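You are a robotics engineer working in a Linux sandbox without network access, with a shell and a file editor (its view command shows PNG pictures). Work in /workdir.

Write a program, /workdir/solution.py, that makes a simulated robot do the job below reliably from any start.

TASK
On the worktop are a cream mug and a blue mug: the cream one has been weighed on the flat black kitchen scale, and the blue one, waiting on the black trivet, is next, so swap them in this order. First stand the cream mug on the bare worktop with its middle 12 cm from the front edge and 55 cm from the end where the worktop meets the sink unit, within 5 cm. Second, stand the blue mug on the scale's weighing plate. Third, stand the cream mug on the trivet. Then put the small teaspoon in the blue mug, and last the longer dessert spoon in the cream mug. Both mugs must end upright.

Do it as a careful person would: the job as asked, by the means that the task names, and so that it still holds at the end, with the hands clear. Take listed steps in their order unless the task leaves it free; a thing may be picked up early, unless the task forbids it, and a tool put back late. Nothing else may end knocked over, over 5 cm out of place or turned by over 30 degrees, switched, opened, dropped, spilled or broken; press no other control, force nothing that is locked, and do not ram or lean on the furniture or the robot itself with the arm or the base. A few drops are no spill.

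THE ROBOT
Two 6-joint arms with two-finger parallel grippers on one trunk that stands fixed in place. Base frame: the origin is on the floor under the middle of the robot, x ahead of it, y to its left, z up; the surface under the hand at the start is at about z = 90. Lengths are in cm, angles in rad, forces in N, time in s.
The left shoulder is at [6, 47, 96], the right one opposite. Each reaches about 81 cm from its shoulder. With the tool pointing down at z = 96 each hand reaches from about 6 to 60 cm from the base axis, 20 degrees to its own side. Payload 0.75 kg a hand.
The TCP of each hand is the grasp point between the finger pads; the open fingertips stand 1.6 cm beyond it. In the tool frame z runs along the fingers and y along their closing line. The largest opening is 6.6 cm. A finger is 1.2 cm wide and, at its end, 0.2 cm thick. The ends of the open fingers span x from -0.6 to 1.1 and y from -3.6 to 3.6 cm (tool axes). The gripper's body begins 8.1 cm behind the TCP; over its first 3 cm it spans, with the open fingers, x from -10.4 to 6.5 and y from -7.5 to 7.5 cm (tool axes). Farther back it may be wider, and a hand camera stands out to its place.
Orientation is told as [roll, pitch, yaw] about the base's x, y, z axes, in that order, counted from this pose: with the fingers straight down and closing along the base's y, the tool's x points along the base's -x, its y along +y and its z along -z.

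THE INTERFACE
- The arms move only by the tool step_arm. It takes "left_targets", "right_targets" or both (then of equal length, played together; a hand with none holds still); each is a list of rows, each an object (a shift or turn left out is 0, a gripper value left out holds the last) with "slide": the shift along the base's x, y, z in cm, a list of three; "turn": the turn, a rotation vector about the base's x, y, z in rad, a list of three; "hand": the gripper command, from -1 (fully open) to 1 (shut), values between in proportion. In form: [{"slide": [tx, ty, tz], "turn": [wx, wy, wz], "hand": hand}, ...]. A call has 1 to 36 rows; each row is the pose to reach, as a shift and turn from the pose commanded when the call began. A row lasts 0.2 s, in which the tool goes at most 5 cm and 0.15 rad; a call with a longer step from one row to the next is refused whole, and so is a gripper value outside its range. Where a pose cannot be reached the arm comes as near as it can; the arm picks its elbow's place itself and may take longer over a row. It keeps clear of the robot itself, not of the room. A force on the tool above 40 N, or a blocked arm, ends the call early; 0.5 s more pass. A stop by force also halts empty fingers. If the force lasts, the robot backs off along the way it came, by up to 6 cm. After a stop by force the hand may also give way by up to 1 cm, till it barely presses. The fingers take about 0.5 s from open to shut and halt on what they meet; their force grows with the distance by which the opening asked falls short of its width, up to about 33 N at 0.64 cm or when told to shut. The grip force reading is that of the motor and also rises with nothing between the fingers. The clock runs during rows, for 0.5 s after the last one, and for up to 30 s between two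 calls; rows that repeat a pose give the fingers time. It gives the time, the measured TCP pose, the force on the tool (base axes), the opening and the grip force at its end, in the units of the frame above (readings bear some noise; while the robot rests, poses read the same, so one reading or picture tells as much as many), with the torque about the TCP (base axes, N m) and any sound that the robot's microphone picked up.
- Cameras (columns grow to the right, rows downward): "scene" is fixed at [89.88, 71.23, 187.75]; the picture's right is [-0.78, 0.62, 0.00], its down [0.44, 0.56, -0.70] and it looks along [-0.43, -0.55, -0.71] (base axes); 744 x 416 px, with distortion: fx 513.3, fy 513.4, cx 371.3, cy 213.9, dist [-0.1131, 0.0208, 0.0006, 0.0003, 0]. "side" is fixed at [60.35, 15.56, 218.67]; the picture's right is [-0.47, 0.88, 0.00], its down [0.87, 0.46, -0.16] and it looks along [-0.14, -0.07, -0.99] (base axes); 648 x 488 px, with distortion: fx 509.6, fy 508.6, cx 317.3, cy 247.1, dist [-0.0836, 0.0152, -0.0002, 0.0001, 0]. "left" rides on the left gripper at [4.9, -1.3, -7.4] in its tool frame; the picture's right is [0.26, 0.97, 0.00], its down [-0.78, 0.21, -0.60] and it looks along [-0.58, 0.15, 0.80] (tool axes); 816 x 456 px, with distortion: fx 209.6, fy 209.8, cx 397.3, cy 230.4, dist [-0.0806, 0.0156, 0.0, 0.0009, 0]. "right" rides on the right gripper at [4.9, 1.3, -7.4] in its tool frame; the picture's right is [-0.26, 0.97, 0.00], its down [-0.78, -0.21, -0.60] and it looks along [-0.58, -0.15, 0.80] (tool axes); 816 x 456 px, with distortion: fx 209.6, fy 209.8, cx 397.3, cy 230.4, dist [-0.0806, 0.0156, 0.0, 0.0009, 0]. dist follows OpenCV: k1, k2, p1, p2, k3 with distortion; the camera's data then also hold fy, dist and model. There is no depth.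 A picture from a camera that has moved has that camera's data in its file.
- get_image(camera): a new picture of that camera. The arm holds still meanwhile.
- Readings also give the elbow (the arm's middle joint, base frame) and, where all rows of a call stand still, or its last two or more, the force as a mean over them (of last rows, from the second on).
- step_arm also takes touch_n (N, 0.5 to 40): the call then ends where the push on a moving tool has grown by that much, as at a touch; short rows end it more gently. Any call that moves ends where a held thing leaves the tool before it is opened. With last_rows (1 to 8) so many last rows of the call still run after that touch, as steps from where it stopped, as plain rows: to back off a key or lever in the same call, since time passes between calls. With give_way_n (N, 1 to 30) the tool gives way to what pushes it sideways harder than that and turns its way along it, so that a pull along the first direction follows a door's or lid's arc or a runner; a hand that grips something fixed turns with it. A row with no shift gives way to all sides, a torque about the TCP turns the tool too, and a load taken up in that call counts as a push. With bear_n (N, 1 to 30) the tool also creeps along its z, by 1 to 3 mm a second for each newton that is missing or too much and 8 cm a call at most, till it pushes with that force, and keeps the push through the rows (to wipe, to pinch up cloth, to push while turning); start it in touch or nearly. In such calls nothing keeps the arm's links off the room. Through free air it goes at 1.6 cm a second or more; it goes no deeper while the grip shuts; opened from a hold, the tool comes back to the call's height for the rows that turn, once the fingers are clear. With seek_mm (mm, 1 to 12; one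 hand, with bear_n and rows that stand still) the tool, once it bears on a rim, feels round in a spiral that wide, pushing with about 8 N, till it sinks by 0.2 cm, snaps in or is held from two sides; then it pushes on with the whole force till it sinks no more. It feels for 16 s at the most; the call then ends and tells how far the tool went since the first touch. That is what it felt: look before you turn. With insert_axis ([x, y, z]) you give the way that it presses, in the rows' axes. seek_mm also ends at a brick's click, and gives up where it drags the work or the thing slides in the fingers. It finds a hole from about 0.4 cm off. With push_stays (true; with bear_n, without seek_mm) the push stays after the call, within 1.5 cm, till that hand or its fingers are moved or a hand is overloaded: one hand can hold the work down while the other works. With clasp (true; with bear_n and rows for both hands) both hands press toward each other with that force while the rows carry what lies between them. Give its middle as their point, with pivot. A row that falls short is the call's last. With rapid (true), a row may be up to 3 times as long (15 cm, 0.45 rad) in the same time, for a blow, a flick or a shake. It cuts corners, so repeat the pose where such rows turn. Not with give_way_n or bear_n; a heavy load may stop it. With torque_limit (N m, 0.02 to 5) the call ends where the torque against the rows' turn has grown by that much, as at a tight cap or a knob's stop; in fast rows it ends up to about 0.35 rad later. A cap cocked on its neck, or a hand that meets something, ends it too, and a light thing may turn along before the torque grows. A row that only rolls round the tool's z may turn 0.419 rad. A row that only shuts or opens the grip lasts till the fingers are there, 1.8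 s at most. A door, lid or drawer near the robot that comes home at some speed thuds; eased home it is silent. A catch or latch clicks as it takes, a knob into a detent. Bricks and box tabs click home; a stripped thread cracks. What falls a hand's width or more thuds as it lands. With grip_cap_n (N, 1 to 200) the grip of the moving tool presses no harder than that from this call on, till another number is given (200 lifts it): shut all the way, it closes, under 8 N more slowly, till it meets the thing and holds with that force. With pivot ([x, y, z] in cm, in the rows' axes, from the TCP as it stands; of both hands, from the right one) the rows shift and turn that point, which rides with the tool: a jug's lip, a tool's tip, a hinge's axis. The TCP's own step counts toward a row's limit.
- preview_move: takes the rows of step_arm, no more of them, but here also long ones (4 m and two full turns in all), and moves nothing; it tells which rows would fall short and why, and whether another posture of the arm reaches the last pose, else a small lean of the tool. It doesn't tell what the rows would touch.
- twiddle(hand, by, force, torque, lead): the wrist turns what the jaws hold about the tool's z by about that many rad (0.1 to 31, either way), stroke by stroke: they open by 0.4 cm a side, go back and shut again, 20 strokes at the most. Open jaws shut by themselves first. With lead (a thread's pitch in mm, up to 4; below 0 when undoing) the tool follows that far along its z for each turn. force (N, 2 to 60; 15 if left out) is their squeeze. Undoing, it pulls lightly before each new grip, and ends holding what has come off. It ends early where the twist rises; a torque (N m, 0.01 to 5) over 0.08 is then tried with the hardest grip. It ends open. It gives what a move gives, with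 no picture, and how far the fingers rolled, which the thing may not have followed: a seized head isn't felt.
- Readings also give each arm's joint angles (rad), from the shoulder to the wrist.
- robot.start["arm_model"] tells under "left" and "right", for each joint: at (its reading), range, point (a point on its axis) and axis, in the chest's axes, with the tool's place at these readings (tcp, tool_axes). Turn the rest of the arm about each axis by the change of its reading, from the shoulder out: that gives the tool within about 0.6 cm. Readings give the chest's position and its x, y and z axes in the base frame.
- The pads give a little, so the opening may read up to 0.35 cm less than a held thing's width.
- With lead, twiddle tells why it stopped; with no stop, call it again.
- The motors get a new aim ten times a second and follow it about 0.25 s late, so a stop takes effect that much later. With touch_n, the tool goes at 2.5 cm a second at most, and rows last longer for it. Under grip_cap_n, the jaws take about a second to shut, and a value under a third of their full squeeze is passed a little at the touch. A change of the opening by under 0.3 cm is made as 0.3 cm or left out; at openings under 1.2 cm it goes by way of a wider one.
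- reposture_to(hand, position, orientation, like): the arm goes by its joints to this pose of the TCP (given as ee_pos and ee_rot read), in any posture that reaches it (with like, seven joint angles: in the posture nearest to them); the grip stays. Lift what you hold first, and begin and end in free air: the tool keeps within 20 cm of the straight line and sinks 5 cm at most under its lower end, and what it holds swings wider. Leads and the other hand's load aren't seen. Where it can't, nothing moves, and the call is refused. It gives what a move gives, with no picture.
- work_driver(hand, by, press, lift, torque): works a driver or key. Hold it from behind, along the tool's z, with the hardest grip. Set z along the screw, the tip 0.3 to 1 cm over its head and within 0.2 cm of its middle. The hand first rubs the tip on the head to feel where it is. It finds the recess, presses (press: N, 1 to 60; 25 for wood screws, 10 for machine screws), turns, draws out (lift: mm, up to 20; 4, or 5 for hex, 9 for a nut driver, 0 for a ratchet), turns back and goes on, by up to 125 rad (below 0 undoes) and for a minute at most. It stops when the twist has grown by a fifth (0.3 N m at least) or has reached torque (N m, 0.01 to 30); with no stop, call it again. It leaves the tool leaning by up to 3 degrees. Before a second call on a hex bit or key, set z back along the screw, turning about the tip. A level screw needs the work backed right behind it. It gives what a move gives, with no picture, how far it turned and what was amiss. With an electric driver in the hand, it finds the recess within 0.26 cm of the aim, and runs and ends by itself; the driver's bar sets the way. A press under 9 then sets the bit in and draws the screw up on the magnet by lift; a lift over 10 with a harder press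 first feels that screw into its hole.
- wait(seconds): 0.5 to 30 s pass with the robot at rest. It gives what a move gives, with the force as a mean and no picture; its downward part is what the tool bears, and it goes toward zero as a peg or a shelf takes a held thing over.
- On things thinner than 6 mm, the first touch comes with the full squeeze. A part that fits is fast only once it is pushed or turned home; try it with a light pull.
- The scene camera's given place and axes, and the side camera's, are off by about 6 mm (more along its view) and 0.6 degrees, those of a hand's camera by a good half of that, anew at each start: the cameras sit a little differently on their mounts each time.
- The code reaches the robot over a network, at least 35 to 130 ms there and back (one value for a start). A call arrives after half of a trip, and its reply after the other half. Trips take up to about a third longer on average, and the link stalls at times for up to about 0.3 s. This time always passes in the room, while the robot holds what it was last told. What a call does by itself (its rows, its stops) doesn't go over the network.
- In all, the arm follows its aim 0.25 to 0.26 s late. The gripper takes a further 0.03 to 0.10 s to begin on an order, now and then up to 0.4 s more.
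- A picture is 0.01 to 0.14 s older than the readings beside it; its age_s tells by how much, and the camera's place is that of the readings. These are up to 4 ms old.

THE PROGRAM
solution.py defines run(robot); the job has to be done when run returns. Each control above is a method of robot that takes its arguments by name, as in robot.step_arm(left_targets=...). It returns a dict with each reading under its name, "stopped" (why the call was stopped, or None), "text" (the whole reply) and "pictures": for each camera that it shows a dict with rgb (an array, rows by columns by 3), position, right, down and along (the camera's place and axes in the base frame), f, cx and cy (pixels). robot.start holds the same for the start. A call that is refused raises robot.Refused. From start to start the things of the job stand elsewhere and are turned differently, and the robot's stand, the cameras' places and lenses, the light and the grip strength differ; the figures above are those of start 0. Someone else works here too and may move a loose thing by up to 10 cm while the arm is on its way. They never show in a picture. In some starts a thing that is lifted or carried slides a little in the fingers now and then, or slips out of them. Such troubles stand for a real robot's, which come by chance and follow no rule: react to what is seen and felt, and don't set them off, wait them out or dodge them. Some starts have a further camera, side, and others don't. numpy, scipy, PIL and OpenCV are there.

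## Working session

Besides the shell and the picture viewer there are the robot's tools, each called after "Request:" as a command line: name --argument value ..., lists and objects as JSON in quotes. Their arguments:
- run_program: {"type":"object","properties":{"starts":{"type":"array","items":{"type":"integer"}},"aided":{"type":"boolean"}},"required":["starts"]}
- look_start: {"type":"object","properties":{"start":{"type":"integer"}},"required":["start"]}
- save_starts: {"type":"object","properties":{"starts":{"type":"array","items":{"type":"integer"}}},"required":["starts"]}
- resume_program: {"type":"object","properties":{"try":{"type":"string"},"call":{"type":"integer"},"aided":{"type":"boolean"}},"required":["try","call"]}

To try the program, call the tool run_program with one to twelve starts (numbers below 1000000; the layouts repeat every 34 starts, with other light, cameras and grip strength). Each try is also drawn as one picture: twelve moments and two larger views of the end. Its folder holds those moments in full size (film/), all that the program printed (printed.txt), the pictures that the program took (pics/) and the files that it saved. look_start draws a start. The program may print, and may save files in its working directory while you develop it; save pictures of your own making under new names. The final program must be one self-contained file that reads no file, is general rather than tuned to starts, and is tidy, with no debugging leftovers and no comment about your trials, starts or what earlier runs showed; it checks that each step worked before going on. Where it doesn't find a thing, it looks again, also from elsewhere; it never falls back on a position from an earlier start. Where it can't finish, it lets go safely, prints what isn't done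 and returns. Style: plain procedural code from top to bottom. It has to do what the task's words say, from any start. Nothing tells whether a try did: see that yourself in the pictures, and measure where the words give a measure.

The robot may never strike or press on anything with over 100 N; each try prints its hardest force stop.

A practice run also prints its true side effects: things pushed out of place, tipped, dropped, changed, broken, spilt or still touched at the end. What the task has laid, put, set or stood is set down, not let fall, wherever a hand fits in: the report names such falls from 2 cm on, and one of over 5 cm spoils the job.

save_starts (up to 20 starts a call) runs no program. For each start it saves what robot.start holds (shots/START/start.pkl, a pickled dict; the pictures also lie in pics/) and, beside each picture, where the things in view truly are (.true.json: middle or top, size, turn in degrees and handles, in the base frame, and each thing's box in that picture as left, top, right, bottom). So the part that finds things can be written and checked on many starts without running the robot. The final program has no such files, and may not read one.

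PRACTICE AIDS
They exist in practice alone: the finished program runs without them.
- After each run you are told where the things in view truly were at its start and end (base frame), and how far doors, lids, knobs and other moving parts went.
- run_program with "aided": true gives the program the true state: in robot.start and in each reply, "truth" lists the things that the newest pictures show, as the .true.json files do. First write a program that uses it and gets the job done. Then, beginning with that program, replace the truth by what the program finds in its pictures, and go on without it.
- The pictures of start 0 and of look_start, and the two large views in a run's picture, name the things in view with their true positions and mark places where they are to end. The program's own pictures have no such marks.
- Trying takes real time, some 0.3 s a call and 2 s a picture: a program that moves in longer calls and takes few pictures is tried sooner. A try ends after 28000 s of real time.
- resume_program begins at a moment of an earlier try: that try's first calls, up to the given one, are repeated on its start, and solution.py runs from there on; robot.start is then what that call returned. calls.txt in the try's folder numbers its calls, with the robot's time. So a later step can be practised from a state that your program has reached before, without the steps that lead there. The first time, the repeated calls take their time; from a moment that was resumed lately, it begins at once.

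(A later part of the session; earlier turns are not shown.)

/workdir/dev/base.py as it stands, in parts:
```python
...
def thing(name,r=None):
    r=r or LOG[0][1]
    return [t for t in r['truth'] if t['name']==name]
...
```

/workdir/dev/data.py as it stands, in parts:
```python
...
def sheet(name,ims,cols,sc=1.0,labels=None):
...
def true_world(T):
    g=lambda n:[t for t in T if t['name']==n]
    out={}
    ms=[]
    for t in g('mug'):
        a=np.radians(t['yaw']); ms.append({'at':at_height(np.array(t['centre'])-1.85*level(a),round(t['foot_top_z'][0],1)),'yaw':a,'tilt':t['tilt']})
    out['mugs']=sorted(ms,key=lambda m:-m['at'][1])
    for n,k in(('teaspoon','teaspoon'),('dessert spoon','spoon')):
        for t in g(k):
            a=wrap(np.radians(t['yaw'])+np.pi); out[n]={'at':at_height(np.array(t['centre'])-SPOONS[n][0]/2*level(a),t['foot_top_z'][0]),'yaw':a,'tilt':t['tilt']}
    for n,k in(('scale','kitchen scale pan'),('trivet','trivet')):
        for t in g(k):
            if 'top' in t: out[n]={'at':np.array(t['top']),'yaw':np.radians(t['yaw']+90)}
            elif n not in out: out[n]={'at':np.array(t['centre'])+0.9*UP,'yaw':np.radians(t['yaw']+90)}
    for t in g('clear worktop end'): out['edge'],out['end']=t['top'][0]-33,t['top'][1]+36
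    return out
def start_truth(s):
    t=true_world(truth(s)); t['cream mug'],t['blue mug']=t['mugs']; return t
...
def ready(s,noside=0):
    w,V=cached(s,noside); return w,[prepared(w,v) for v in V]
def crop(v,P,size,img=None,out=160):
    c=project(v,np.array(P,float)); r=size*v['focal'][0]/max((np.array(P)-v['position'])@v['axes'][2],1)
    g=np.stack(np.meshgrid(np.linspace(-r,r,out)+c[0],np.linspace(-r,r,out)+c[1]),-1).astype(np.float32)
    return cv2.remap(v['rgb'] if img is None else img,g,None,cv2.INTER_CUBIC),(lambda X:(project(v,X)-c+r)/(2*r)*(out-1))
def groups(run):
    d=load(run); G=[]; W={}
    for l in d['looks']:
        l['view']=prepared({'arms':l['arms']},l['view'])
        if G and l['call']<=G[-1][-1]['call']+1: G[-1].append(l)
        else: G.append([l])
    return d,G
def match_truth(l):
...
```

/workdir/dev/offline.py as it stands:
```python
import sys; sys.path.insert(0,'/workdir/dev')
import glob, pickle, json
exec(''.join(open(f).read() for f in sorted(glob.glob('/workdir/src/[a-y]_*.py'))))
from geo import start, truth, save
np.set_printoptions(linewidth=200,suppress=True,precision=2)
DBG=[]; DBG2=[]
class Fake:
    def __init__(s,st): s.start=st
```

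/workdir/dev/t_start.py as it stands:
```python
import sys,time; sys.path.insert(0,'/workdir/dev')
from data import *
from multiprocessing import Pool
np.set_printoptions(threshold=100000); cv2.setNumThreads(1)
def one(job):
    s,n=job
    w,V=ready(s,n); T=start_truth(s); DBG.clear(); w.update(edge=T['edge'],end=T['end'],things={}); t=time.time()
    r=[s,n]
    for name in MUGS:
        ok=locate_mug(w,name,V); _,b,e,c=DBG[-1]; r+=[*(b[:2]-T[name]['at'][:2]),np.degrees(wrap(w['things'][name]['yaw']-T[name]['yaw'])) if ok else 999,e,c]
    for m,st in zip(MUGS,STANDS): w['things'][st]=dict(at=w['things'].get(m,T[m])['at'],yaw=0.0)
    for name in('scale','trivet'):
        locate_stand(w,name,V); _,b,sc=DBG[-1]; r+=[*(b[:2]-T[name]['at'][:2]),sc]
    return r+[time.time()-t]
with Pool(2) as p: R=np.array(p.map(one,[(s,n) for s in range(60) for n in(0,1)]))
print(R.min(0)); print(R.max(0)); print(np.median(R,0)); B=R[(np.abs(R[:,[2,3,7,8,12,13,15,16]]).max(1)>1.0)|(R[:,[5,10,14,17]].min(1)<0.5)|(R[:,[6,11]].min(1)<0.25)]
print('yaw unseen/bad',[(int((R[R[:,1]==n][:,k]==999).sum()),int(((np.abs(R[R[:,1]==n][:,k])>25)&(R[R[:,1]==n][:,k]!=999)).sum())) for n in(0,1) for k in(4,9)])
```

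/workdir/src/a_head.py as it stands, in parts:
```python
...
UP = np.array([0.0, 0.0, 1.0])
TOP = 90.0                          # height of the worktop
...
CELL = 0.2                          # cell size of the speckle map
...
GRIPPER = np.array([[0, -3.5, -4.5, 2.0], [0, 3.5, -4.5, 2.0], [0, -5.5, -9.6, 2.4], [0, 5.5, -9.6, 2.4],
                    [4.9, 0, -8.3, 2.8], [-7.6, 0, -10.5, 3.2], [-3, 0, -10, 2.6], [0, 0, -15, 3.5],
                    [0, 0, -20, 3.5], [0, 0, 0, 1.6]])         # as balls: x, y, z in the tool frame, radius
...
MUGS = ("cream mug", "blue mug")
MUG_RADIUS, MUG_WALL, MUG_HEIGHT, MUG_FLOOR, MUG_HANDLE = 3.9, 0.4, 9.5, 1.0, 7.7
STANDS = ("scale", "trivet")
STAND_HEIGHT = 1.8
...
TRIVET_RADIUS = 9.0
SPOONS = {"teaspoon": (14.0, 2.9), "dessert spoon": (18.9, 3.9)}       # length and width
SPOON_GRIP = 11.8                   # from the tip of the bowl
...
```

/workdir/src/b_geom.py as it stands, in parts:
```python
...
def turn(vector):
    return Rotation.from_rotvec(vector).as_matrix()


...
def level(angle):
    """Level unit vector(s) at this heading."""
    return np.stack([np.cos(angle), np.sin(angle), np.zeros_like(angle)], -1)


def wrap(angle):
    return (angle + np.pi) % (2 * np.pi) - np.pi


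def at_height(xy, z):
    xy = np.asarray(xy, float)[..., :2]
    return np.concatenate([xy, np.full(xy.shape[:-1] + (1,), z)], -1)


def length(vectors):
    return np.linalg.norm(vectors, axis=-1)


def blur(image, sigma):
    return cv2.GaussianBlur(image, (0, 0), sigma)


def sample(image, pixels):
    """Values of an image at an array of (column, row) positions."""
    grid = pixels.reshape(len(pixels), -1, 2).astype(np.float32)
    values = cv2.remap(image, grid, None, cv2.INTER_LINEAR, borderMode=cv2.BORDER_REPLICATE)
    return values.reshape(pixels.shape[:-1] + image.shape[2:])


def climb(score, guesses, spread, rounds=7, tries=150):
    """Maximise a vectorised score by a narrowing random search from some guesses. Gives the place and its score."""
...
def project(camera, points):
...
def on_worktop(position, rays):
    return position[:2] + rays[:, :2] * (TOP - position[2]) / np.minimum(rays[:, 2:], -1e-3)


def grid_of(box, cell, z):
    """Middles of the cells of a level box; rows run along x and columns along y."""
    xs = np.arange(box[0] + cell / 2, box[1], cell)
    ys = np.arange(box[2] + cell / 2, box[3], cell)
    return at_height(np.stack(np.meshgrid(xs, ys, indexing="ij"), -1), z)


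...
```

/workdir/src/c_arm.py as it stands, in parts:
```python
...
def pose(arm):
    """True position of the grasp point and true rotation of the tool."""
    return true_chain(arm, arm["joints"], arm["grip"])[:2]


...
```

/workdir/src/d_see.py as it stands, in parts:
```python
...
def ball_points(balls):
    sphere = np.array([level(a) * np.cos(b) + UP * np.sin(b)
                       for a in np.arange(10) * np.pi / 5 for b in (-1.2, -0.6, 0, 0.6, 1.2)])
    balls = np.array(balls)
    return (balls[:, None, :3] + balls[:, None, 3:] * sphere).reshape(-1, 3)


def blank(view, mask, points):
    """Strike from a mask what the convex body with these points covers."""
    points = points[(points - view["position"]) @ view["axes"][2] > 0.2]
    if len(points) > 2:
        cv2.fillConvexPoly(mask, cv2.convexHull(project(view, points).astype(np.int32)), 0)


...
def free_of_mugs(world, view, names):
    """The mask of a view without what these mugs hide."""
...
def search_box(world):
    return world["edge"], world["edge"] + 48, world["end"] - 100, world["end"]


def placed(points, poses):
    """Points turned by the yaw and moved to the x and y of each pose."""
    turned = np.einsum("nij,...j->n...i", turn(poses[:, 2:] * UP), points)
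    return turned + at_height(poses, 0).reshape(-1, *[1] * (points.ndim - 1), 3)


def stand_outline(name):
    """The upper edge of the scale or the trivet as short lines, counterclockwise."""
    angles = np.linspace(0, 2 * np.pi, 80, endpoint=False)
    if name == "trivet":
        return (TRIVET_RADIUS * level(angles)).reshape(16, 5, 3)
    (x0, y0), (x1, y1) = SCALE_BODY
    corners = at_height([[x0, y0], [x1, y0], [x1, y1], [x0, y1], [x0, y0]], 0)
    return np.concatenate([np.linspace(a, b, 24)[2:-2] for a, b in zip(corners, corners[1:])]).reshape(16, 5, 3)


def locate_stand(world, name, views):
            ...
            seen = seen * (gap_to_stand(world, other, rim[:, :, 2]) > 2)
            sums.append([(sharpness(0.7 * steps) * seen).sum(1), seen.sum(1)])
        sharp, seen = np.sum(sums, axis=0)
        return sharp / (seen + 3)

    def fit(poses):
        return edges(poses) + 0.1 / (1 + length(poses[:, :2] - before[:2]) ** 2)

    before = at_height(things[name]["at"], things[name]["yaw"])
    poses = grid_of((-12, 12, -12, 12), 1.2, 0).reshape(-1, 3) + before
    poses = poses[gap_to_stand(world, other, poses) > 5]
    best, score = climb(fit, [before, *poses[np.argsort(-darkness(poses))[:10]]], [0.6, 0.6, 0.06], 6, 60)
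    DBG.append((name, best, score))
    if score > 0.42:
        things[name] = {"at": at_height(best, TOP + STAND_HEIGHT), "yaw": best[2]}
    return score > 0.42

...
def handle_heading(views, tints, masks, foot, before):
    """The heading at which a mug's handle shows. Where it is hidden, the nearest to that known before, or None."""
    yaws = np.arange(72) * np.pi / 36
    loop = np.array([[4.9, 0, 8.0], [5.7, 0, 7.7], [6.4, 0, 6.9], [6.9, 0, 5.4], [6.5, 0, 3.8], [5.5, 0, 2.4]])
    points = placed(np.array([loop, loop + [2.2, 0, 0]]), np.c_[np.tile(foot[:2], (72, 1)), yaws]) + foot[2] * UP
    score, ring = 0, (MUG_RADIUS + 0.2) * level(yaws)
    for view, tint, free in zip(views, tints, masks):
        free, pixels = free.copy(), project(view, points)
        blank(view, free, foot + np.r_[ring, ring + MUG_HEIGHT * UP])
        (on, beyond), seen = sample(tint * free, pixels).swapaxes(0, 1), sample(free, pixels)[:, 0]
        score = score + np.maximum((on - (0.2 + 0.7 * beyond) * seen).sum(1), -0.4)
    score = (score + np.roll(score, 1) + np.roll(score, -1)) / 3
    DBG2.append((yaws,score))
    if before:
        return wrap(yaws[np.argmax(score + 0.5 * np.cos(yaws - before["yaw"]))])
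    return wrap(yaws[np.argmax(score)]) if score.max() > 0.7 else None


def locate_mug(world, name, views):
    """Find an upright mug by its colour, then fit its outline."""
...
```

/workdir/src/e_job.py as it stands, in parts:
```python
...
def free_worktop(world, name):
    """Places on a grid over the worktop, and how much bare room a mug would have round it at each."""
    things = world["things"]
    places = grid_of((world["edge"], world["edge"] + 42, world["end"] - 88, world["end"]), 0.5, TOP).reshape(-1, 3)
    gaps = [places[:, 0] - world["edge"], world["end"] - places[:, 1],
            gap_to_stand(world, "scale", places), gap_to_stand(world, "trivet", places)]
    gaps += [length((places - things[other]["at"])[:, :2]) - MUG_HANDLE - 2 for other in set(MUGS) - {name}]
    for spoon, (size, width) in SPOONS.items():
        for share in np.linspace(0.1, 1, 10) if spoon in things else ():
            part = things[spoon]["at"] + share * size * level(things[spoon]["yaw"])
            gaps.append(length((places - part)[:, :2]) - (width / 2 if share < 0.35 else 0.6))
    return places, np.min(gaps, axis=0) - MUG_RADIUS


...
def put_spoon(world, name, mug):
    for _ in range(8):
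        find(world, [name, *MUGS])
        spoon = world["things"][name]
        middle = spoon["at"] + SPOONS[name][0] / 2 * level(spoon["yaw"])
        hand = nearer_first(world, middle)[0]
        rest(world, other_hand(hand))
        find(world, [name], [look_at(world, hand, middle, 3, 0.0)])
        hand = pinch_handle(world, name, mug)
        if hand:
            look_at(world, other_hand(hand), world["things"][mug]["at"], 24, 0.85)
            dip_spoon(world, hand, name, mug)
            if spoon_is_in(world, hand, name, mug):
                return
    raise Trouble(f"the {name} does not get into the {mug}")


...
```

```bash
cd /workdir && cat > /tmp/s.py <<'E'
import sys,time,copy; sys.path.insert(0,'/workdir/dev')
from data import *
ims=[];lab=[]
def show(V,T,n,w,tag):
    for v in V:
        im,f=crop(v,T[n]['at']+5*UP,13,out=300)
        m=w['things'].get(n)
        if m:
          for p in f(m['at']+np.array([[4.9,0,8],[5.7,0,7.7],[6.4,0,6.9],[6.9,0,5.4],[6.5,0,3.8],[5.5,0,2.4],[0,0,0],[0,0,9.5]])@turn(UP*m['yaw']).T): cv2.circle(im,tuple(p.round().astype(int)),2,(255,0,0),-1)
        im[crop(v,T[n]['at']+5*UP,13,v['free'],out=300)[0]<0.5,1]//=2
        ims.append(im); lab.append(tag)
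for run,call,n,noside in (('009_start1',59,'cream mug',0),('009_start2',79,'blue mug',1),('009_start5',8,'cream mug',0),('009_start5',76,'cream mug',1)):
    d,G=groups(run); T0=match_truth(G[0][0])
    g=[g for g in G if any(l['call']==call for l in g)][0]; g=[l for l in g if not(noside and l['name']=='side')]; l=g[-1]; T=match_truth(l)
    w={'edge':T0['edge'],'end':T0['end'],'things':copy.deepcopy(l['things'])}; V=[x['view'] for x in g]
    locate_mug(w,n,V); show(V,T,n,w,f'{run} {call}')
best=[]
for g in G[1:]:
    l=g[-1]; T=match_truth(l); n='blue mug'
    if len(g)<2 or n not in T: continue
    w={'edge':T0['edge'],'end':T0['end'],'things':copy.deepcopy(l['things'])}; V=[dict(x['view'],free=free_of_mugs({'things':T},x['view'],[n])) for x in g]
    locate_mug(w,n,V); best.append((DBG[-1][2],l['call'],DBG[-1][1]-T[n]['at'],DBG[-1][1]-T['cream mug']['at'],DBG[-1][3]))
print(sorted(best,key=lambda b:-b[0])[:4])
sheet('c.png',ims,5,1,lab)
E
python /tmp/s.py
```

```text
[(np.float64(0.770012676678788), 107, array([-0.54,  0.29,  0.  ]), array([ 0.74, 17.8 ,  0.  ]), np.float64(0.07591366758617604)), (np.float64(0.7550721807719362), 77, array([-0.48,  0.31,  0.  ]), array([17.78, 13.45,  1.8 ]), np.float64(0.0862974036338658)), (np.float64(0.7234698276765167), 115, array([-0.79,  0.17,  0.  ]), array([ 0.49, 17.68,  0.  ]), np.float64(0.12375437742646028)), (np.float64(0.7203292051023453), 177, array([-0.57,  0.28,  0.  ]), array([ 0.71, 17.79,  0.  ]), np.float64(0.04364843146657203))]
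```

View /workdir/v/c.png

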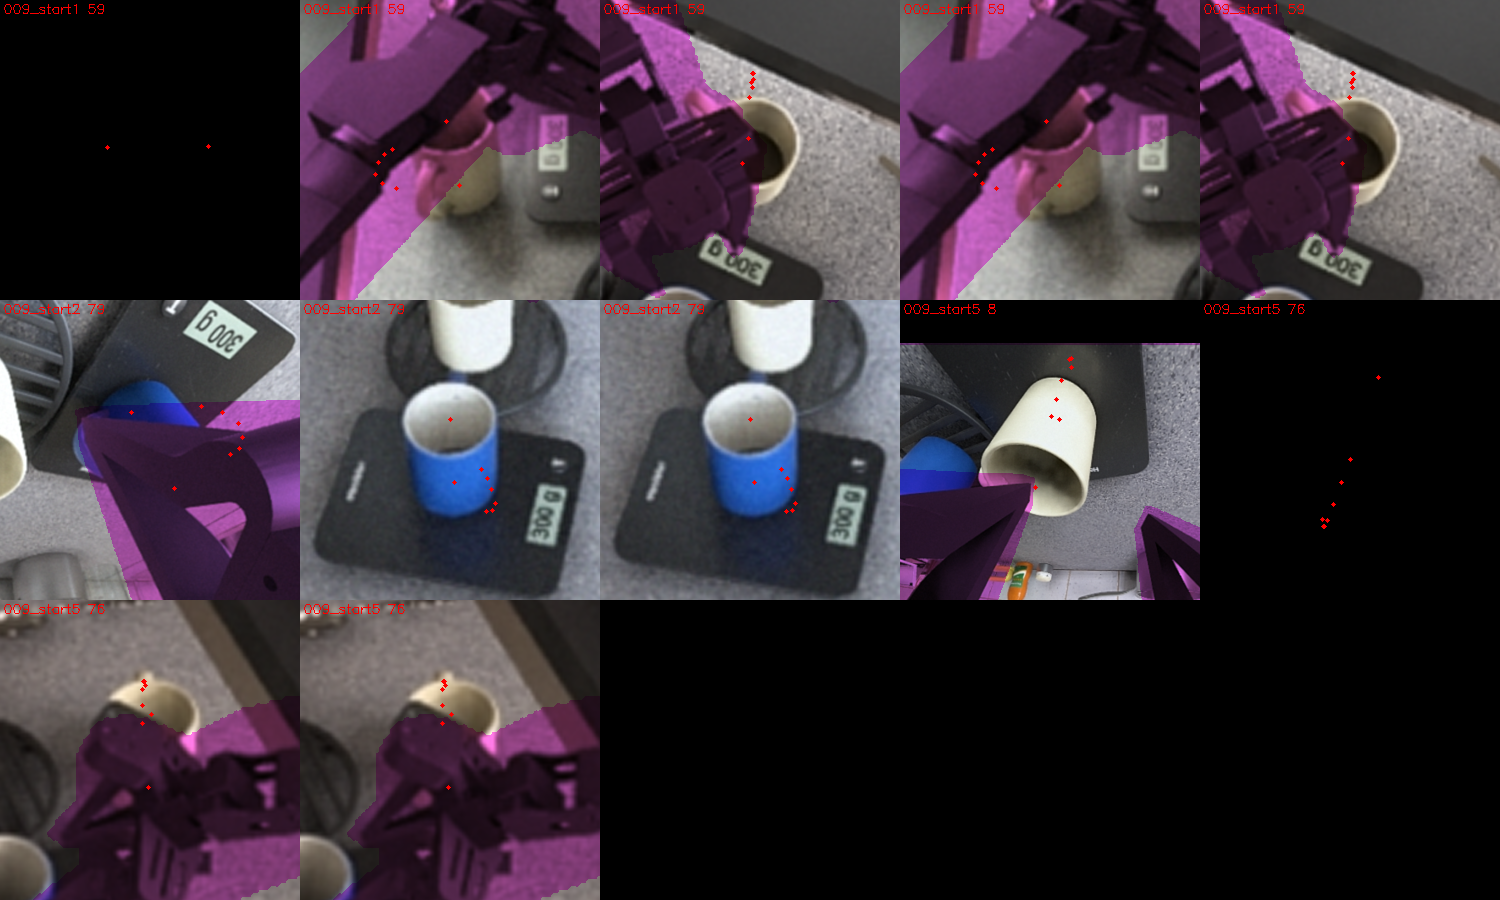

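```bash
cd /workdir && python - <<'E'
p='src/d_see.py'; s=open(p).read()
s=s.replace("""blank(view, free, foot + np.r_[ring, ring + MUG_HEIGHT * UP])
        (on""","""blank(view, free, foot + np.r_[ring - MUG_HEIGHT * UP, ring + MUG_HEIGHT * UP])
        (on""")
s=s.replace('''    DBG2.append((yaws,score))
    if before:
        return wrap(yaws[np.argmax(score + 0.5 * np.cos(yaws - before["yaw"]))])
    return wrap(yaws[np.argmax(score)]) if score.max() > 0.7 else None
''','''    if score.max() > 0.8:
        return wrap(yaws[np.argmax(score)])
    return before and wrap(yaws[np.argmax(np.minimum(score, 0) + 0.6 * np.cos(yaws - before["yaw"]))])
''')
open(p,'w').write(s)
E
OMP_NUM_THREADS=1 python dev/t_run.py 2>&1 | tail -n +11;  OMP_NUM_THREADS=1 python dev/t_start.py 2>&1 | tail -1
cat > /tmp/s.py <<'E'
import sys,time,copy; sys.path.insert(0,'/workdir/dev')
from data import *
def oddness(view, box, cell):
    pixels = project(view, grid_of(box, cell/2, TOP + 0.8))
    colour = cv2.resize(sample(view["colour"], pixels), None, fx=0.5, fy=0.5, interpolation=cv2.INTER_AREA)
    free = sample(view["free"], pixels[::2, ::2])
    colour = blur(colour, 0.6)
    ground = cv2.medianBlur(np.clip(colour * [60, 200, 200] + 128, 0, 255).astype(np.uint8), 2 * round(3.5 / cell) + 1)
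    odd = colour - (ground - 127.5) / [60, 200, 200]
    spread = 1.5 * np.median(np.abs(odd[free > 0.5]), axis=0)
    strength = np.sum((odd / (3.5*spread)) ** 2, -1)
    return strength / (1 + strength), free, spread
ims=[]
for s in (3,9,14,21,42):
    w,V=ready(s)
    for v in V:
        o,f,sp=oddness(v,(14,62,-50,40),0.25); print(s,sp.round(3)*100,end=' ')
        ims.append(np.where(f>0.5,o*255,60)[::-1,::-1])
sheet('o1.png',ims,4,1.25)
E
python /tmp/s.py
```

```text
3
008_start0 53 f_stand_mug 1 cream mug False 1 [15.24  0.28] 0 0.43 0.14
009_start1 59 f_stand_mug 0 cream mug True 1 [ 0.24 -0.3 ] -53 0.86 0.61
009_start5 76 f_stand_mug 1 cream mug False 1 [-1.19 -3.72] 0 0.49 0.53
yaw unseen/bad [(0, 0), (0, 0), (37, 0), (24, 0)]
3 [3.2 0.8 0.7] 3 [3.8 0.8 0.7] 3 [5.2 1.  0.7] 3 [4.3 0.9 0.5] 9 [3.5 0.8 0.6] 9 [4.  1.  0.7] 9 [4.1 0.9 0.6] 9 [4.3 1.1 0.8] 14 [4.2 0.7 0.5] 14 [3.7 0.7 0.5] 14 [5.3 1.1 0.7] 14 [3.5 0.7 0.5] 21 [3.3 0.5 0.4] 21 [3.5 0.6 0.4] 21 [3.9 0.8 0.5] 21 [4.2 0.8 0.5] 42 [3.  0.8 0.7] 42 [3.6 0.9 0.8] 42 [4.7 0.8 0.5] 42 [4.5 0.8 0.5] 
```

View /workdir/v/o1.png

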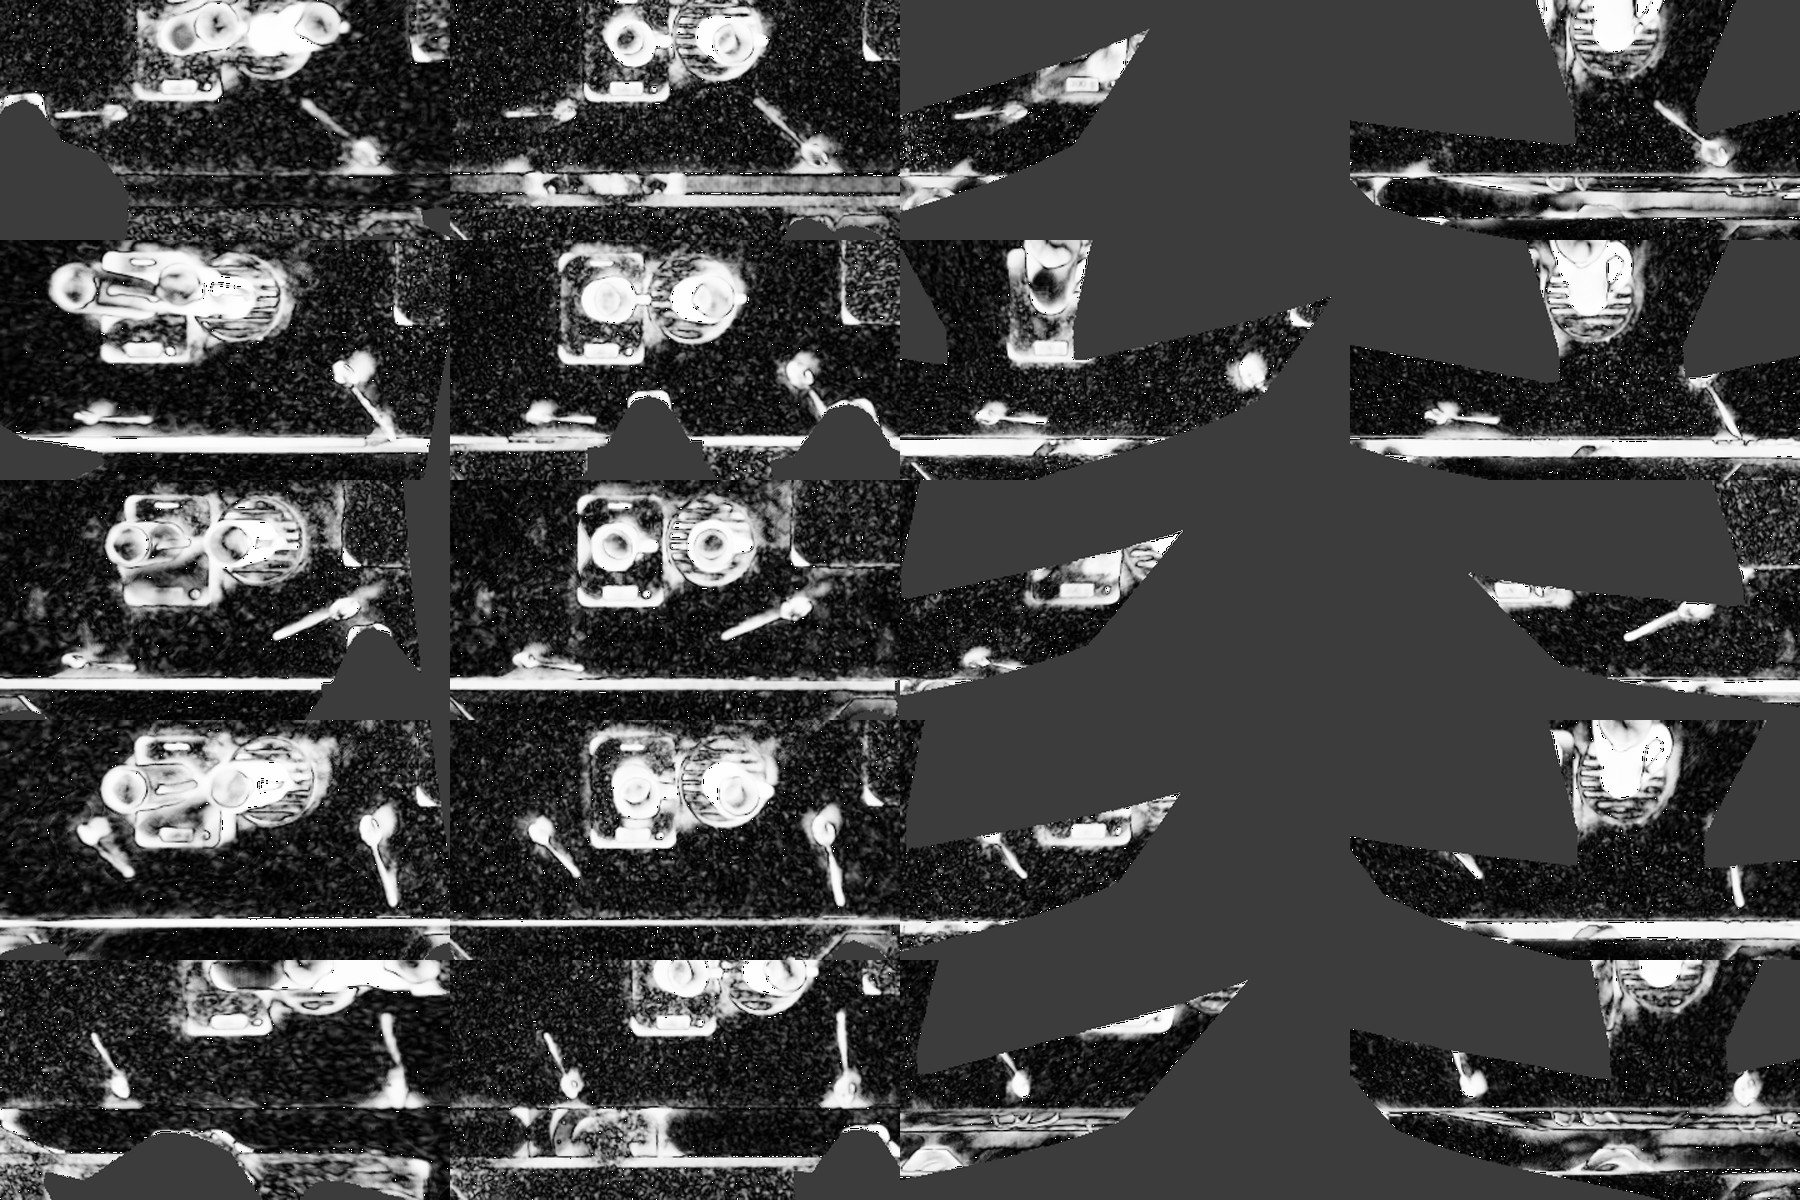

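```bash
cd /workdir && python - <<'E'
p='src/b_geom.py'; s=open(p).read()
s=s.replace("rays[:, :2] * (TOP - position[2]) / np.minimum(rays[:, 2:], -1e-3)","rays[..., :2] * (TOP - position[2]) / np.minimum(rays[..., 2:], -1e-3)")
open(p,'w').write(s)
p='src/d_see.py'; s=open(p).read()
s+='''

def spoon_points(size):
    """Points on a spoon whose handle runs from the tip of the bowl along x, and as many points just off it."""
    share = np.r_[np.linspace(0.04, 0.29, 6), np.linspace(0.38, 0.97, 12)]
    half = np.interp(share, [0, 0.04, 0.1, 0.18, 0.25, 0.3, 0.36, 0.75], [0, 0.055, 0.09, 0.103, 0.09, 0.06, 0.014, 0.028])
    height = np.interp(share, [0, 0.3, 0.45, 0.7, 1], [0.07, 0.06, 0.095, 0.07, 0.015])
    spine, across = size * np.c_[share, 0 * share, height], np.outer(half * size, [0, 1, 0])
    ends, outward = np.repeat(spine[[0, -1]], 3, 0), np.outer([-1, -1, -1, 1, 1, 1], [1, 0, 0])
    fan = np.outer([-0.2, 0, 0.2] * 2, [0, 1, 0])
    on = np.r_[spine + 0.5 * across, spine - 0.5 * across, ends + fan]
    off = np.r_[spine + across + [0, 0.4, 0], spine - across - [0, 0.4, 0], ends + fan + (0.04 * size + 0.4) * outward]
    return np.array([on, off])


def oddness(world, view, other):
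    """A map of how much the bare worktop differs from its surroundings, from 0 to 1, and of where it is in sight."""
    grid = grid_of(search_box(world), CELL / 2, TOP)
    pixels, things = project(view, grid), world["things"]
    colour = cv2.resize(sample(view["colour"], pixels), None, fx=0.5, fy=0.5, interpolation=cv2.INTER_AREA)[..., :2]
    free = free_of_mugs(world, view, MUGS)
    for name in STANDS:
        rim = placed(stand_outline(name).reshape(-1, 3) * 1.04, at_height([things[name]["at"]], things[name]["yaw"]))[0]
        blank(view, free, np.r_[rim + TOP * UP, rim + (TOP + STAND_HEIGHT) * UP])
    if other in things:
        blank(view, free, placed(spoon_points(SPOONS[other])[1], at_height([things[other]["at"]], things[other]["yaw"]))[0] + TOP * UP)
    seen = sample(free, pixels[::2, ::2]) * (grid[::2, ::2, 0] > world["edge"] + 0.7)
    colour, weight = blur(colour, 0.7), seen
    for _ in range(3):
        ground = blur(colour * weight[..., None], 1.5 / CELL) / (blur(weight, 1.5 / CELL)[..., None] + 1e-4)
        strength = length((colour - ground) / [0.28, 0.04]) ** 2
        weight = seen / (1 + strength) ** 2
    return np.dstack([seen * strength / (1 + strength), seen]).astype(np.float32)


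def locate_spoon(world, name, views):
    """Find a spoon that lies on the worktop, and tell it from the other by its size."""
    things, (other,) = world["things"], set(SPOONS) - {name}
    maps, box = [oddness(world, view, other) for view in views], search_box(world)

    def fit(poses, size=SPOONS[name]):
        points, sums = placed(spoon_points(size), poses) + TOP * UP, []
        for view, chart in zip(views, maps):
            cells = (on_worktop(view["position"], points - view["position"]) - box[::2]) / CELL - 0.5
            (on, on_seen), (off, off_seen) = sample(chart, cells[..., ::-1]).transpose(1, 3, 0, 2)
            sums.append([(on * off_seen - off * on_seen).sum(1), (on_seen * off_seen).sum(1)])
        contrast, seen = np.sum(sums, axis=0)
        return contrast / (seen + 12)

    odd, seen = np.moveaxis(blur(np.sum(maps, axis=0), 0.8 / CELL), -1, 0)
    blobs = odd / (seen + 0.2)
    peaks = np.argwhere((blobs == cv2.dilate(blobs, np.ones((5, 5)))) & (blobs > 0.2))
    bowls = (peaks[np.argsort(-blobs[tuple(peaks.T)])[:30]] + 0.5) * CELL + box[::2]
    poses = [at_height(bowl - 0.17 * SPOONS[name] * level(yaw)[:2], yaw) for bowl in bowls for yaw in np.arange(0, 6.28, 0.06)]
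    poses = np.array(poses + [at_height(things[name]["at"], things[name]["yaw"])] * (name in things)).reshape(-1, 3)
    if not len(poses):
        return False
    best, score = climb(fit, np.r_[poses[np.argsort(-fit(poses))[:30]], poses[-1:]], [0.5, 0.5, 0.05], 7, 100)
    shifts = np.linspace(-6, 6, 13)[:, None] * level(best[2])
    rival = climb(lambda poses: fit(poses, SPOONS[other]), best + shifts, [0.3, 0.3, 0.02], 4, 40)[1]
    DBG.append((name, best, score, rival))
    if score > max(0.2, rival):
        things[name] = {"at": at_height(best, TOP), "yaw": wrap(best[2])}
    return score > max(0.2, rival)
'''
s=s.replace('''    return world["edge"], world["edge"] + 48, world["end"] - 100, world["end"]''','''    return np.round([world["edge"] - 1, world["edge"] - 1, world["end"], world["end"]]) + [0, 49, -100, 0]''')
open(p,'w').write(s)
p='src/a_head.py'; s=open(p).read()
s=s.replace('''SPOONS = {"teaspoon": (14.0, 2.9), "dessert spoon": (18.9, 3.9)}       # length and width''','''SPOONS = {"dessert spoon": 18.9, "teaspoon": 14.0}             # their lengths''')
open(p,'w').write(s)
p='src/e_job.py'; s=open(p).read()
s=s.replace("for spoon, (size, width) in SPOONS.items()","for spoon, size in SPOONS.items()").replace("(width / 2 if share < 0.35 else 0.6)","size * (0.1 if share < 0.35 else 0.035)").replace("SPOONS[name][0]","SPOONS[name]")
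open(p,'w').write(s)
E
sed -i 's/SPOONS\[n\]\[0\]/SPOONS[n]/' dev/data.py; sed -i 's/SPOONS\[name\]\[0\]/SPOONS[name]/' dev/truthfind.py
cat > dev/t_spoon.py <<'E'
import sys,time,copy; sys.path.insert(0,'/workdir/dev')
from data import *
from multiprocessing import Pool
np.set_printoptions(threshold=100000); cv2.setNumThreads(1)
def err(b,t):
    g=lambda at,yaw: at[:2]+SPOON_GRIP*level(yaw)[:2]
    e=at_height(g(b,b[2])-g(t['at'],t['yaw']),0)@turn(UP*t['yaw']); return [e[0],e[1],np.degrees(wrap(b[2]-t['yaw']))]
def one(job):
    s,n=job
    w,V=ready(s,n); T=start_truth(s); DBG.clear(); w.update(edge=T['edge'],end=T['end'],things={k:T[k] for k in MUGS+STANDS}); t=time.time()
    r=[s,n]
    for name in SPOONS:
        ok=locate_spoon(w,name,V); _,b,sc,rv=DBG[-1]; r+=[*err(b,T[name]),sc,sc-rv]
    r.append(time.time()-t)
    w['things'].update({k:T[k] for k in SPOONS})
    V2=[]
    for v in V:
        f=v['free'].copy()
        for k in SPOONS: blank(v,f,ball_points([[*(T[k]['at']+a*level(T[k]['yaw'])),2.5] for a in (2,SPOONS[k]-1)]))
        V2.append(dict(v,free=f))
    for k in SPOONS: w['things'].pop(k)
    DBG.clear(); locate_spoon(w,'teaspoon',V2)
    return r+[DBG[-1][2] if DBG else 0]
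def run_one(run):
    d,G=groups(run); T0=match_truth(G[0][0]); out=[]
    for l in d['looks']:
        if l['where'][0]=='pinch_handle' or (l['where'][0]=='look_at' and l['arms'][l['name']]['opening']>6 and min(a['opening'] for a in l['arms'].values())>6):
            T=match_truth(l); w={'edge':T0['edge'],'end':T0['end'],'things':copy.deepcopy(l['things'])}
            n=min([k for k in SPOONS if k in T],key=lambda k:length(T[k]['at']+6*level(T[k]['yaw'])-l['view']['position']))
            if n=='dessert spoon': w['things'].pop('teaspoon')
            DBG.clear(); locate_spoon(w,n,[l['view']]); _,b,sc,rv=DBG[-1]
            out.append([int(run.split('start')[1]),l['call'],l['where'][0]=='pinch_handle',*err(b,T[n]),sc,sc-rv])
    return out
with Pool(2) as p:
  if sys.argv[1]=='s':
    R=np.array(p.map(one,[(s,n) for s in range(60) for n in(0,1)]))
    print(R.min(0)); print(R.max(0)); print(np.median(R,0)); B=R[(np.abs(R[:,[2,3,7,8]]).max(1)>1.3)|(R[:,[5,10]].min(1)<0.22)|(R[:,[6,11]].min(1)<0.02)]
    print(len(B)); print(B[:12])
  else:
    R=np.array(sum(p.map(run_one,sys.argv[2:] or ['008_start0']+['009_start%d'%s for s in(1,2,5,8,12,15)]),[]))
    for k in(0,1): X=R[R[:,2]==k]; print(X.min(0)); print(X.max(0)); print(np.median(X,0))
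    print(R[(np.abs(R[:,3:5]).max(1)>0.7)|(R[:,6]<0.22)|(R[:,7]<0.02)])
E
export OMP_NUM_THREADS=1; python dev/t_spoon.py s 2>&1 | tail -20; python dev/t_spoon.py r 2>&1 | tail -20
```

```text
    return list(map(*args))
  File "/workdir/dev/t_spoon.py", line 13, in one
    ok=locate_spoon(w,name,V); _,b,sc,rv=DBG[-1]; r+=[*err(b,T[name]),sc,sc-rv]
  File "<string>", line 841, in locate_spoon
KeyError: 'dessert spoon'
"""

The above exception was the direct cause of the following exception:

Traceback (most recent call last):
  File "/workdir/dev/t_spoon.py", line 36, in <module>
    R=np.array(p.map(one,[(s,n) for s in range(60) for n in(0,1)]))
               ~~~~~^^^^^^^^^^^^^^^^^^^^^^^^^^^^^^^^^^^^^^^^^^^^^^
KeyError: 'dessert spoon'
[ 0.   83.    0.   -0.5  -0.45 -1.03  0.27  0.03]
[ 15.   151.     0.     0.34   0.48   1.45   0.59   0.18]
[  5.   115.     0.    -0.09   0.07   0.27   0.48   0.12]
[ 0.   89.    1.   -0.4  -0.35 -0.49  0.37 -0.06]
[ 15.   160.     1.     1.57   0.34   3.11   0.56   0.14]
[  5.   122.     1.     0.1    0.03   0.51   0.48   0.03]
[[  0.    91.     1.     0.48  -0.     0.61   0.48   0.02]
 [  2.    90.     1.    -0.04  -0.06   1.3    0.52   0.02]
 [  2.   123.     1.     0.03  -0.02   2.49   0.45  -0.  ]
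 [ 12.    96.     1.     0.18   0.06  -0.38   0.42   0.02]
 [ 15.   120.     1.     1.57  -0.33   3.11   0.39  -0.06]
 [ 15.   152.     1.     0.04  -0.29   0.41   0.37  -0.01]]
```

```bash
cd /workdir && python - <<'E'
p='src/d_see.py'; s=open(p).read()
s=s.replace('''def stand_outline(name):''','''def pose_of(thing):
    """Its x, y and yaw, as a list of one pose."""
    return at_height([thing["at"]], thing["yaw"])


def stand_outline(name):''')
s=s.replace('at_height([things[name]["at"]], things[name]["yaw"])','pose_of(things[name])').replace('at_height([things[other]["at"]], things[other]["yaw"])','pose_of(things[other])')
s=s.replace('before = at_height(things[name]["at"], things[name]["yaw"])','before = pose_of(things[name])[0]')
i=s.index('    poses = np.array(poses + [at_height')
s=s[:i]+'''    before = pose_of(things[name]) if name in things else np.zeros((1, 3))
    poses = np.array([*poses, *before])
    best, score = climb(lambda poses: fit(poses) + 0.07 / (1 + length((poses - before)[:, :2]) ** 2),
                        np.r_[poses[np.argsort(-fit(poses))[:30]], before], [0.5, 0.5, 0.05], 7, 100)
    shifts = np.linspace(-6, 6, 13)[:, None] * level(best[2])
    rival = climb(lambda poses: fit(poses, SPOONS[other]), best + shifts, [0.3, 0.3, 0.02], 4, 40)[1]
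    DBG.append((name, best, score, rival))
    if score > max(0.2, rival):
        things[name] = {"at": at_height(best, TOP), "yaw": wrap(best[2])}
    return score > max(0.2, rival)
'''
open(p,'w').write(s)
E
export OMP_NUM_THREADS=1; python dev/t_spoon.py s 2>&1 | tail -20; python dev/t_spoon.py r 2>&1 | tail -20
```

```text
[   0.      0.    -58.68  -62.92 -178.46    0.26   -0.21  -81.22  -72.   -179.58    0.25   -0.09    0.78    0.17]
[ 59.     1.    57.06  54.04 177.41   0.62   0.21  63.73  60.88 175.21   0.6    0.24   1.9    0.37]
[29.5   0.5  -0.22 -0.02  0.13  0.49  0.13 -0.19 -0.04  0.15  0.44  0.13  1.37  0.31]
49
[[   0.      0.    -21.46   45.69  175.65    0.51    0.01   -9.28   -0.03 -178.24    0.45    0.17    1.88    0.33]
 [   0.      1.    -21.46   45.33  177.41    0.44    0.01   -9.39   -0.11 -178.12    0.44    0.15    1.35    0.26]
 [   1.      1.    -15.97    3.02  160.64    0.45    0.07   -0.6     0.54    0.49    0.48    0.2     1.45    0.25]
 [   2.      1.    -17.06  -62.92  -26.85    0.34    0.04   34.48  -50.98 -120.14    0.32    0.08    1.36    0.3 ]
 [   3.      0.      0.26    0.49    1.9     0.42    0.11  -81.22   -7.1   175.21    0.34    0.04    1.82    0.34]
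 [   3.      1.    -10.69  -28.27 -134.71    0.3     0.01  -17.75   -6.53 -138.23    0.27    0.04    1.3     0.3 ]
 [   5.      1.     -3.19  -56.4    -5.58    0.31   -0.19   -0.06    0.04   -0.02    0.5     0.18    0.8     0.21]
 [   6.      0.     -0.39   -0.52    0.65    0.48    0.14  -18.89   -1.62 -167.94    0.45    0.02    1.43    0.33]
 [   8.      0.    -16.9    -3.51 -154.04    0.42    0.16    0.13    0.41    0.38    0.39    0.13    1.68    0.35]
 [   8.      1.    -13.93   49.1  -136.87    0.34    0.02  -20.7   -71.87 -116.12    0.34    0.01    1.34    0.33]
 [   9.      1.    -25.27  -40.04   50.88    0.38   -0.2     0.36    0.42   -1.04    0.57    0.2     1.34    0.24]
 [  13.      0.     -0.19    0.25    0.33    0.51    0.17  -18.83   -1.94 -168.22    0.44    0.04    1.73    0.37]]
[ 0.   83.    0.   -0.38 -0.4  -1.09  0.33  0.08]
[ 15.   151.     0.     0.21   0.49   1.66   0.66   0.25]
[  5.   115.     0.    -0.03   0.08   0.37   0.55   0.18]
[ 0.   89.    1.   -0.21 -0.41 -0.95  0.43  0.05]
[ 15.   160.     1.     0.35   0.35   1.5    0.62   0.2 ]
[  5.   122.     1.     0.03  -0.     0.26   0.54   0.1 ]
[]
```

```bash
cd /workdir && cat > /tmp/s.py <<'E'
import sys,time,copy; sys.path.insert(0,'/workdir/dev')
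from data import *
ims=[]
for s,n in ((0,0),(2,1),(3,1),(8,0),(9,1),(13,0)):
    w,V=ready(s,n); T=start_truth(s); w.update(edge=T['edge'],end=T['end'],things={k:T[k] for k in MUGS+STANDS})
    M=np.sum([oddness(w,v,'x') for v in V],0); box=search_box(w)
    im=np.dstack([M[...,0]/(M[...,1]+0.2)*255]*3); im[M[...,1]<0.5]=(0,0,90); im=np.ascontiguousarray(im.astype(np.uint8))
    for k in SPOONS:
        locate_spoon(w,k,V); b=DBG[-1][1]
        for p in placed(spoon_points(SPOONS[k]),b[None])[0,1]: cv2.circle(im,tuple((((p[:2]-box[::2])/CELL)[::-1]).astype(int)),1,(255,0,0) if k=='teaspoon' else (0,255,0),-1)
    ims.append(im[::-1,::-1])
sheet('o1.png',ims,3,1.2)
E
python /tmp/s.py
```

```text
(no output)
```

View /workdir/v/o1.png

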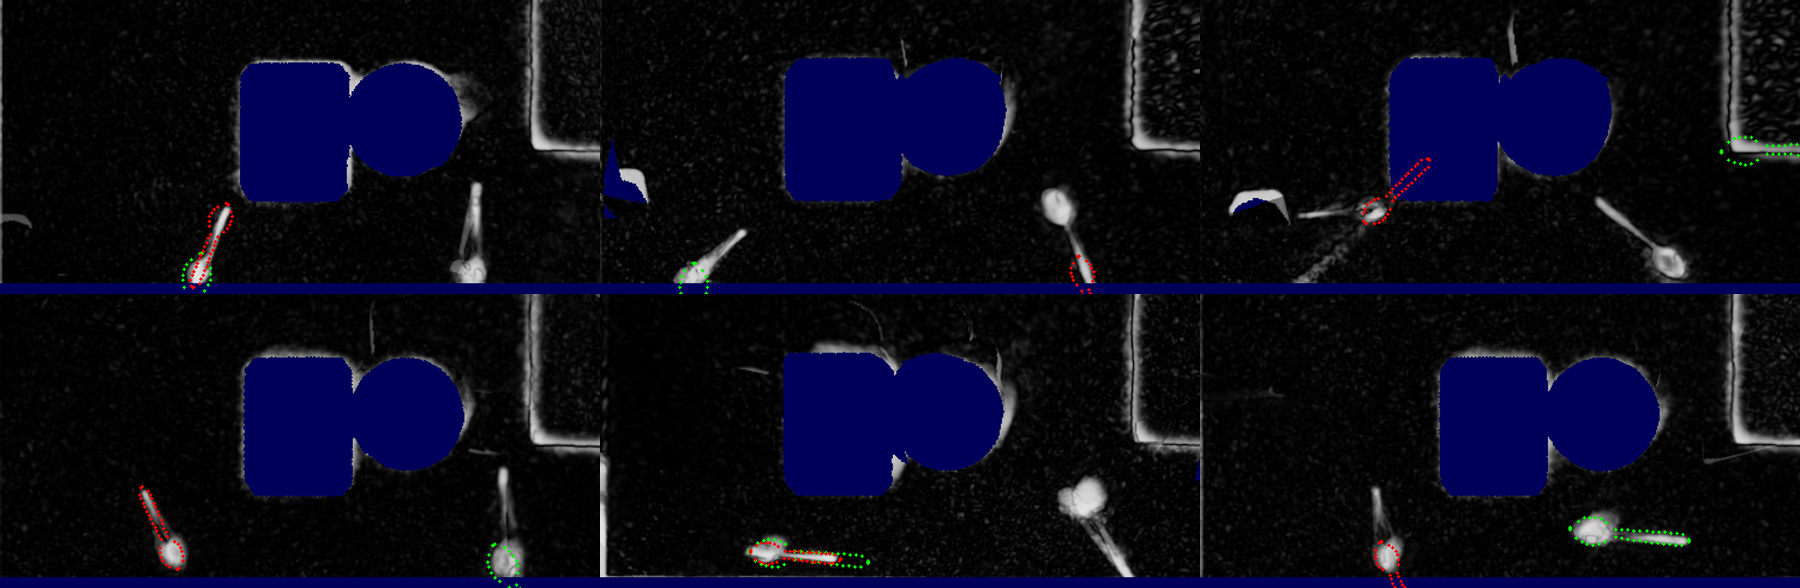

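```bash
cd /workdir && python - <<'E'
p='src/d_see.py'; s=open(p).read()
i=s.index('def oddness'); j=s.index('    before = pose_of(things[name]) if name')
s=s[:i]+'''def oddness(world, view, other):
    """Maps, 1 cm over the worktop, of how much it differs from its surroundings (0 to 1), where it is bare,
    and where it is in sight."""
    grid = grid_of(search_box(world), CELL / 2, TOP + 1)
    pixels, things = project(view, grid), world["things"]
    colour = cv2.resize(sample(view["colour"], pixels), None, fx=0.5, fy=0.5, interpolation=cv2.INTER_AREA)[..., :2]
    free = free_of_mugs(world, view, MUGS)
    seen = sample(free, pixels[::2, ::2])
    for name in STANDS:
        rim = placed(stand_outline(name).reshape(-1, 3) * 1.04, pose_of(things[name]))[0]
        blank(view, free, np.r_[rim + TOP * UP, rim + (TOP + STAND_HEIGHT) * UP])
    if other in things:
        blank(view, free, placed(spoon_points(SPOONS[other])[1], pose_of(things[other]))[0] + TOP * UP)
    dark = cv2.dilate(cv2.erode((colour[..., 0] < -0.7).astype(np.uint8), np.ones((23, 23))), np.ones((29, 29)))
    beneath = on_worktop(view["position"], grid[::2, ::2] - view["position"])
    bare = sample(free, pixels[::2, ::2]) * (beneath[..., 0] > world["edge"] + 0.7) * (dark == 0)
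    colour, weight = blur(colour, 0.7), bare
    for _ in range(3):
        ground = blur(colour * weight[..., None], 1.5 / CELL) / (blur(weight, 1.5 / CELL)[..., None] + 1e-4)
        strength = length((colour - ground) / [0.28, 0.04]) ** 2
        weight = bare / (1 + strength) ** 2
    return np.dstack([bare * strength / (1 + strength), bare, seen]).astype(np.float32)


def locate_spoon(world, name, views):
    """Find a spoon that lies on the worktop, and tell it from the other by its size."""
    things, (other,) = world["things"], set(SPOONS) - {name}
    maps, box = [oddness(world, view, other) for view in views], search_box(world)

    def fit(poses, size=SPOONS[name]):
        points, sums = placed(spoon_points(size), poses) + TOP * UP, []
        for view, chart in zip(views, maps):
            cells = (on_worktop(view["position"] - UP, points - view["position"]) - box[::2]) / CELL - 0.5
            (on, on_bare, seen), (off, off_bare, _) = sample(chart, cells[..., ::-1]).transpose(1, 3, 0, 2)
            sums.append([(on * off_bare - off * on_bare).sum(1), seen.sum(1)])
        contrast, seen = np.sum(sums, axis=0)
        return contrast / (seen + 12)

    odd, _, seen = np.moveaxis(blur(np.sum(maps, axis=0), 0.8 / CELL), -1, 0)
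    blobs = (odd / (seen + 0.2))[::4, ::4]
    peaks = np.column_stack(np.unravel_index(np.argsort(-blobs, axis=None)[:60], blobs.shape))
    bowls = (4 * peaks + 0.5) * CELL + box[::2]
    poses = [at_height(bowl - 0.17 * SPOONS[name] * level(yaw)[:2], yaw) for bowl in bowls for yaw in np.arange(0, 6.28, 0.06)]
'''+s[j:]
open(p,'w').write(s)
p='src/a_head.py'; s=open(p).read()
s=s.replace("[-7.6, 0, -10.5, 3.2], ","[-7.6, 0, -10.5, 3.2], [-11, 0, -13.5, 3.6], ")
open(p,'w').write(s)
E
export OMP_NUM_THREADS=1; python dev/t_spoon.py s 2>&1 | tail -20; python dev/t_spoon.py r 2>&1 | tail -20
```

```text
[  0.     0.   -22.31 -56.4  -15.7    0.25  -0.19 -12.62  -1.1   -2.66   0.19  -0.01   1.15   0.07]
[59.    1.   17.92 59.82 28.44  0.61  0.21  0.57 24.22 44.13  0.6   0.24  2.6   0.33]
[29.5   0.5  -0.21 -0.03  0.24  0.48  0.12 -0.13  0.06  0.39  0.43  0.16  1.94  0.18]
16
[[  0.     0.    -0.07   0.18   0.42   0.3   -0.01   0.34   0.17   0.03   0.51   0.2    2.43   0.17]
 [  0.     1.    -4.45  42.7  -15.7    0.33  -0.15   0.37   0.1   -0.19   0.49   0.16   1.93   0.14]
 [  5.     1.    -3.2  -56.4   -5.42   0.31  -0.19  -0.09   0.05   0.1    0.5    0.18   1.88   0.07]
 [  8.     1.     0.92  59.82  26.86   0.33  -0.06   0.14   0.58   1.29   0.4    0.07   1.86   0.11]
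 [ 15.     0.     0.19  -0.24   0.26   0.31  -0.01  -0.23  -0.55  -0.35   0.4    0.11   2.41   0.18]
 [ 15.     1.   -22.31  49.09  -7.61   0.34  -0.05  -0.47  -1.1   -0.59   0.39   0.05   1.96   0.2 ]
 [ 23.     1.    -0.72  -0.06   1.4    0.31   0.01   0.22  -0.21   0.81   0.42   0.15   1.92   0.17]
 [ 29.     1.     0.28  -0.21   1.02   0.4    0.01  -0.53  -0.11  -1.77   0.44   0.1    1.81   0.13]
 [ 34.     0.    -0.33   0.11   0.23   0.33  -0.02  -0.22   0.2   -0.06   0.42   0.2    2.3    0.21]
 [ 34.     1.     0.    -0.14  -3.38   0.29  -0.11  -0.13   0.36   0.74   0.43   0.18   1.87   0.15]
 [ 39.     1.    -0.42   0.19   2.2    0.31   0.01  -0.12   0.23   0.3    0.33   0.13   1.89   0.21]
 [ 42.     1.     0.82  59.81  28.44   0.37  -0.11   0.05   0.18   1.13   0.48   0.11   1.91   0.14]]
[ 0.   83.    0.   -0.37 -0.42 -1.09  0.31  0.1 ]
[ 15.   151.     0.     0.2    0.49   1.44   0.66   0.24]
[  5.   115.     0.     0.01   0.08   0.14   0.52   0.17]
[ 0.   89.    1.   -0.27 -0.4  -0.88  0.42 -0.01]
[ 15.   160.     1.     0.8    0.37   2.44   0.62   0.2 ]
[  5.   122.     1.     0.09   0.01   0.22   0.53   0.09]
[[  2.   123.     1.     0.02  -0.02   1.47   0.42   0.01]
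 [ 15.   120.     1.     0.8   -0.4    2.44   0.44  -0.01]]
```

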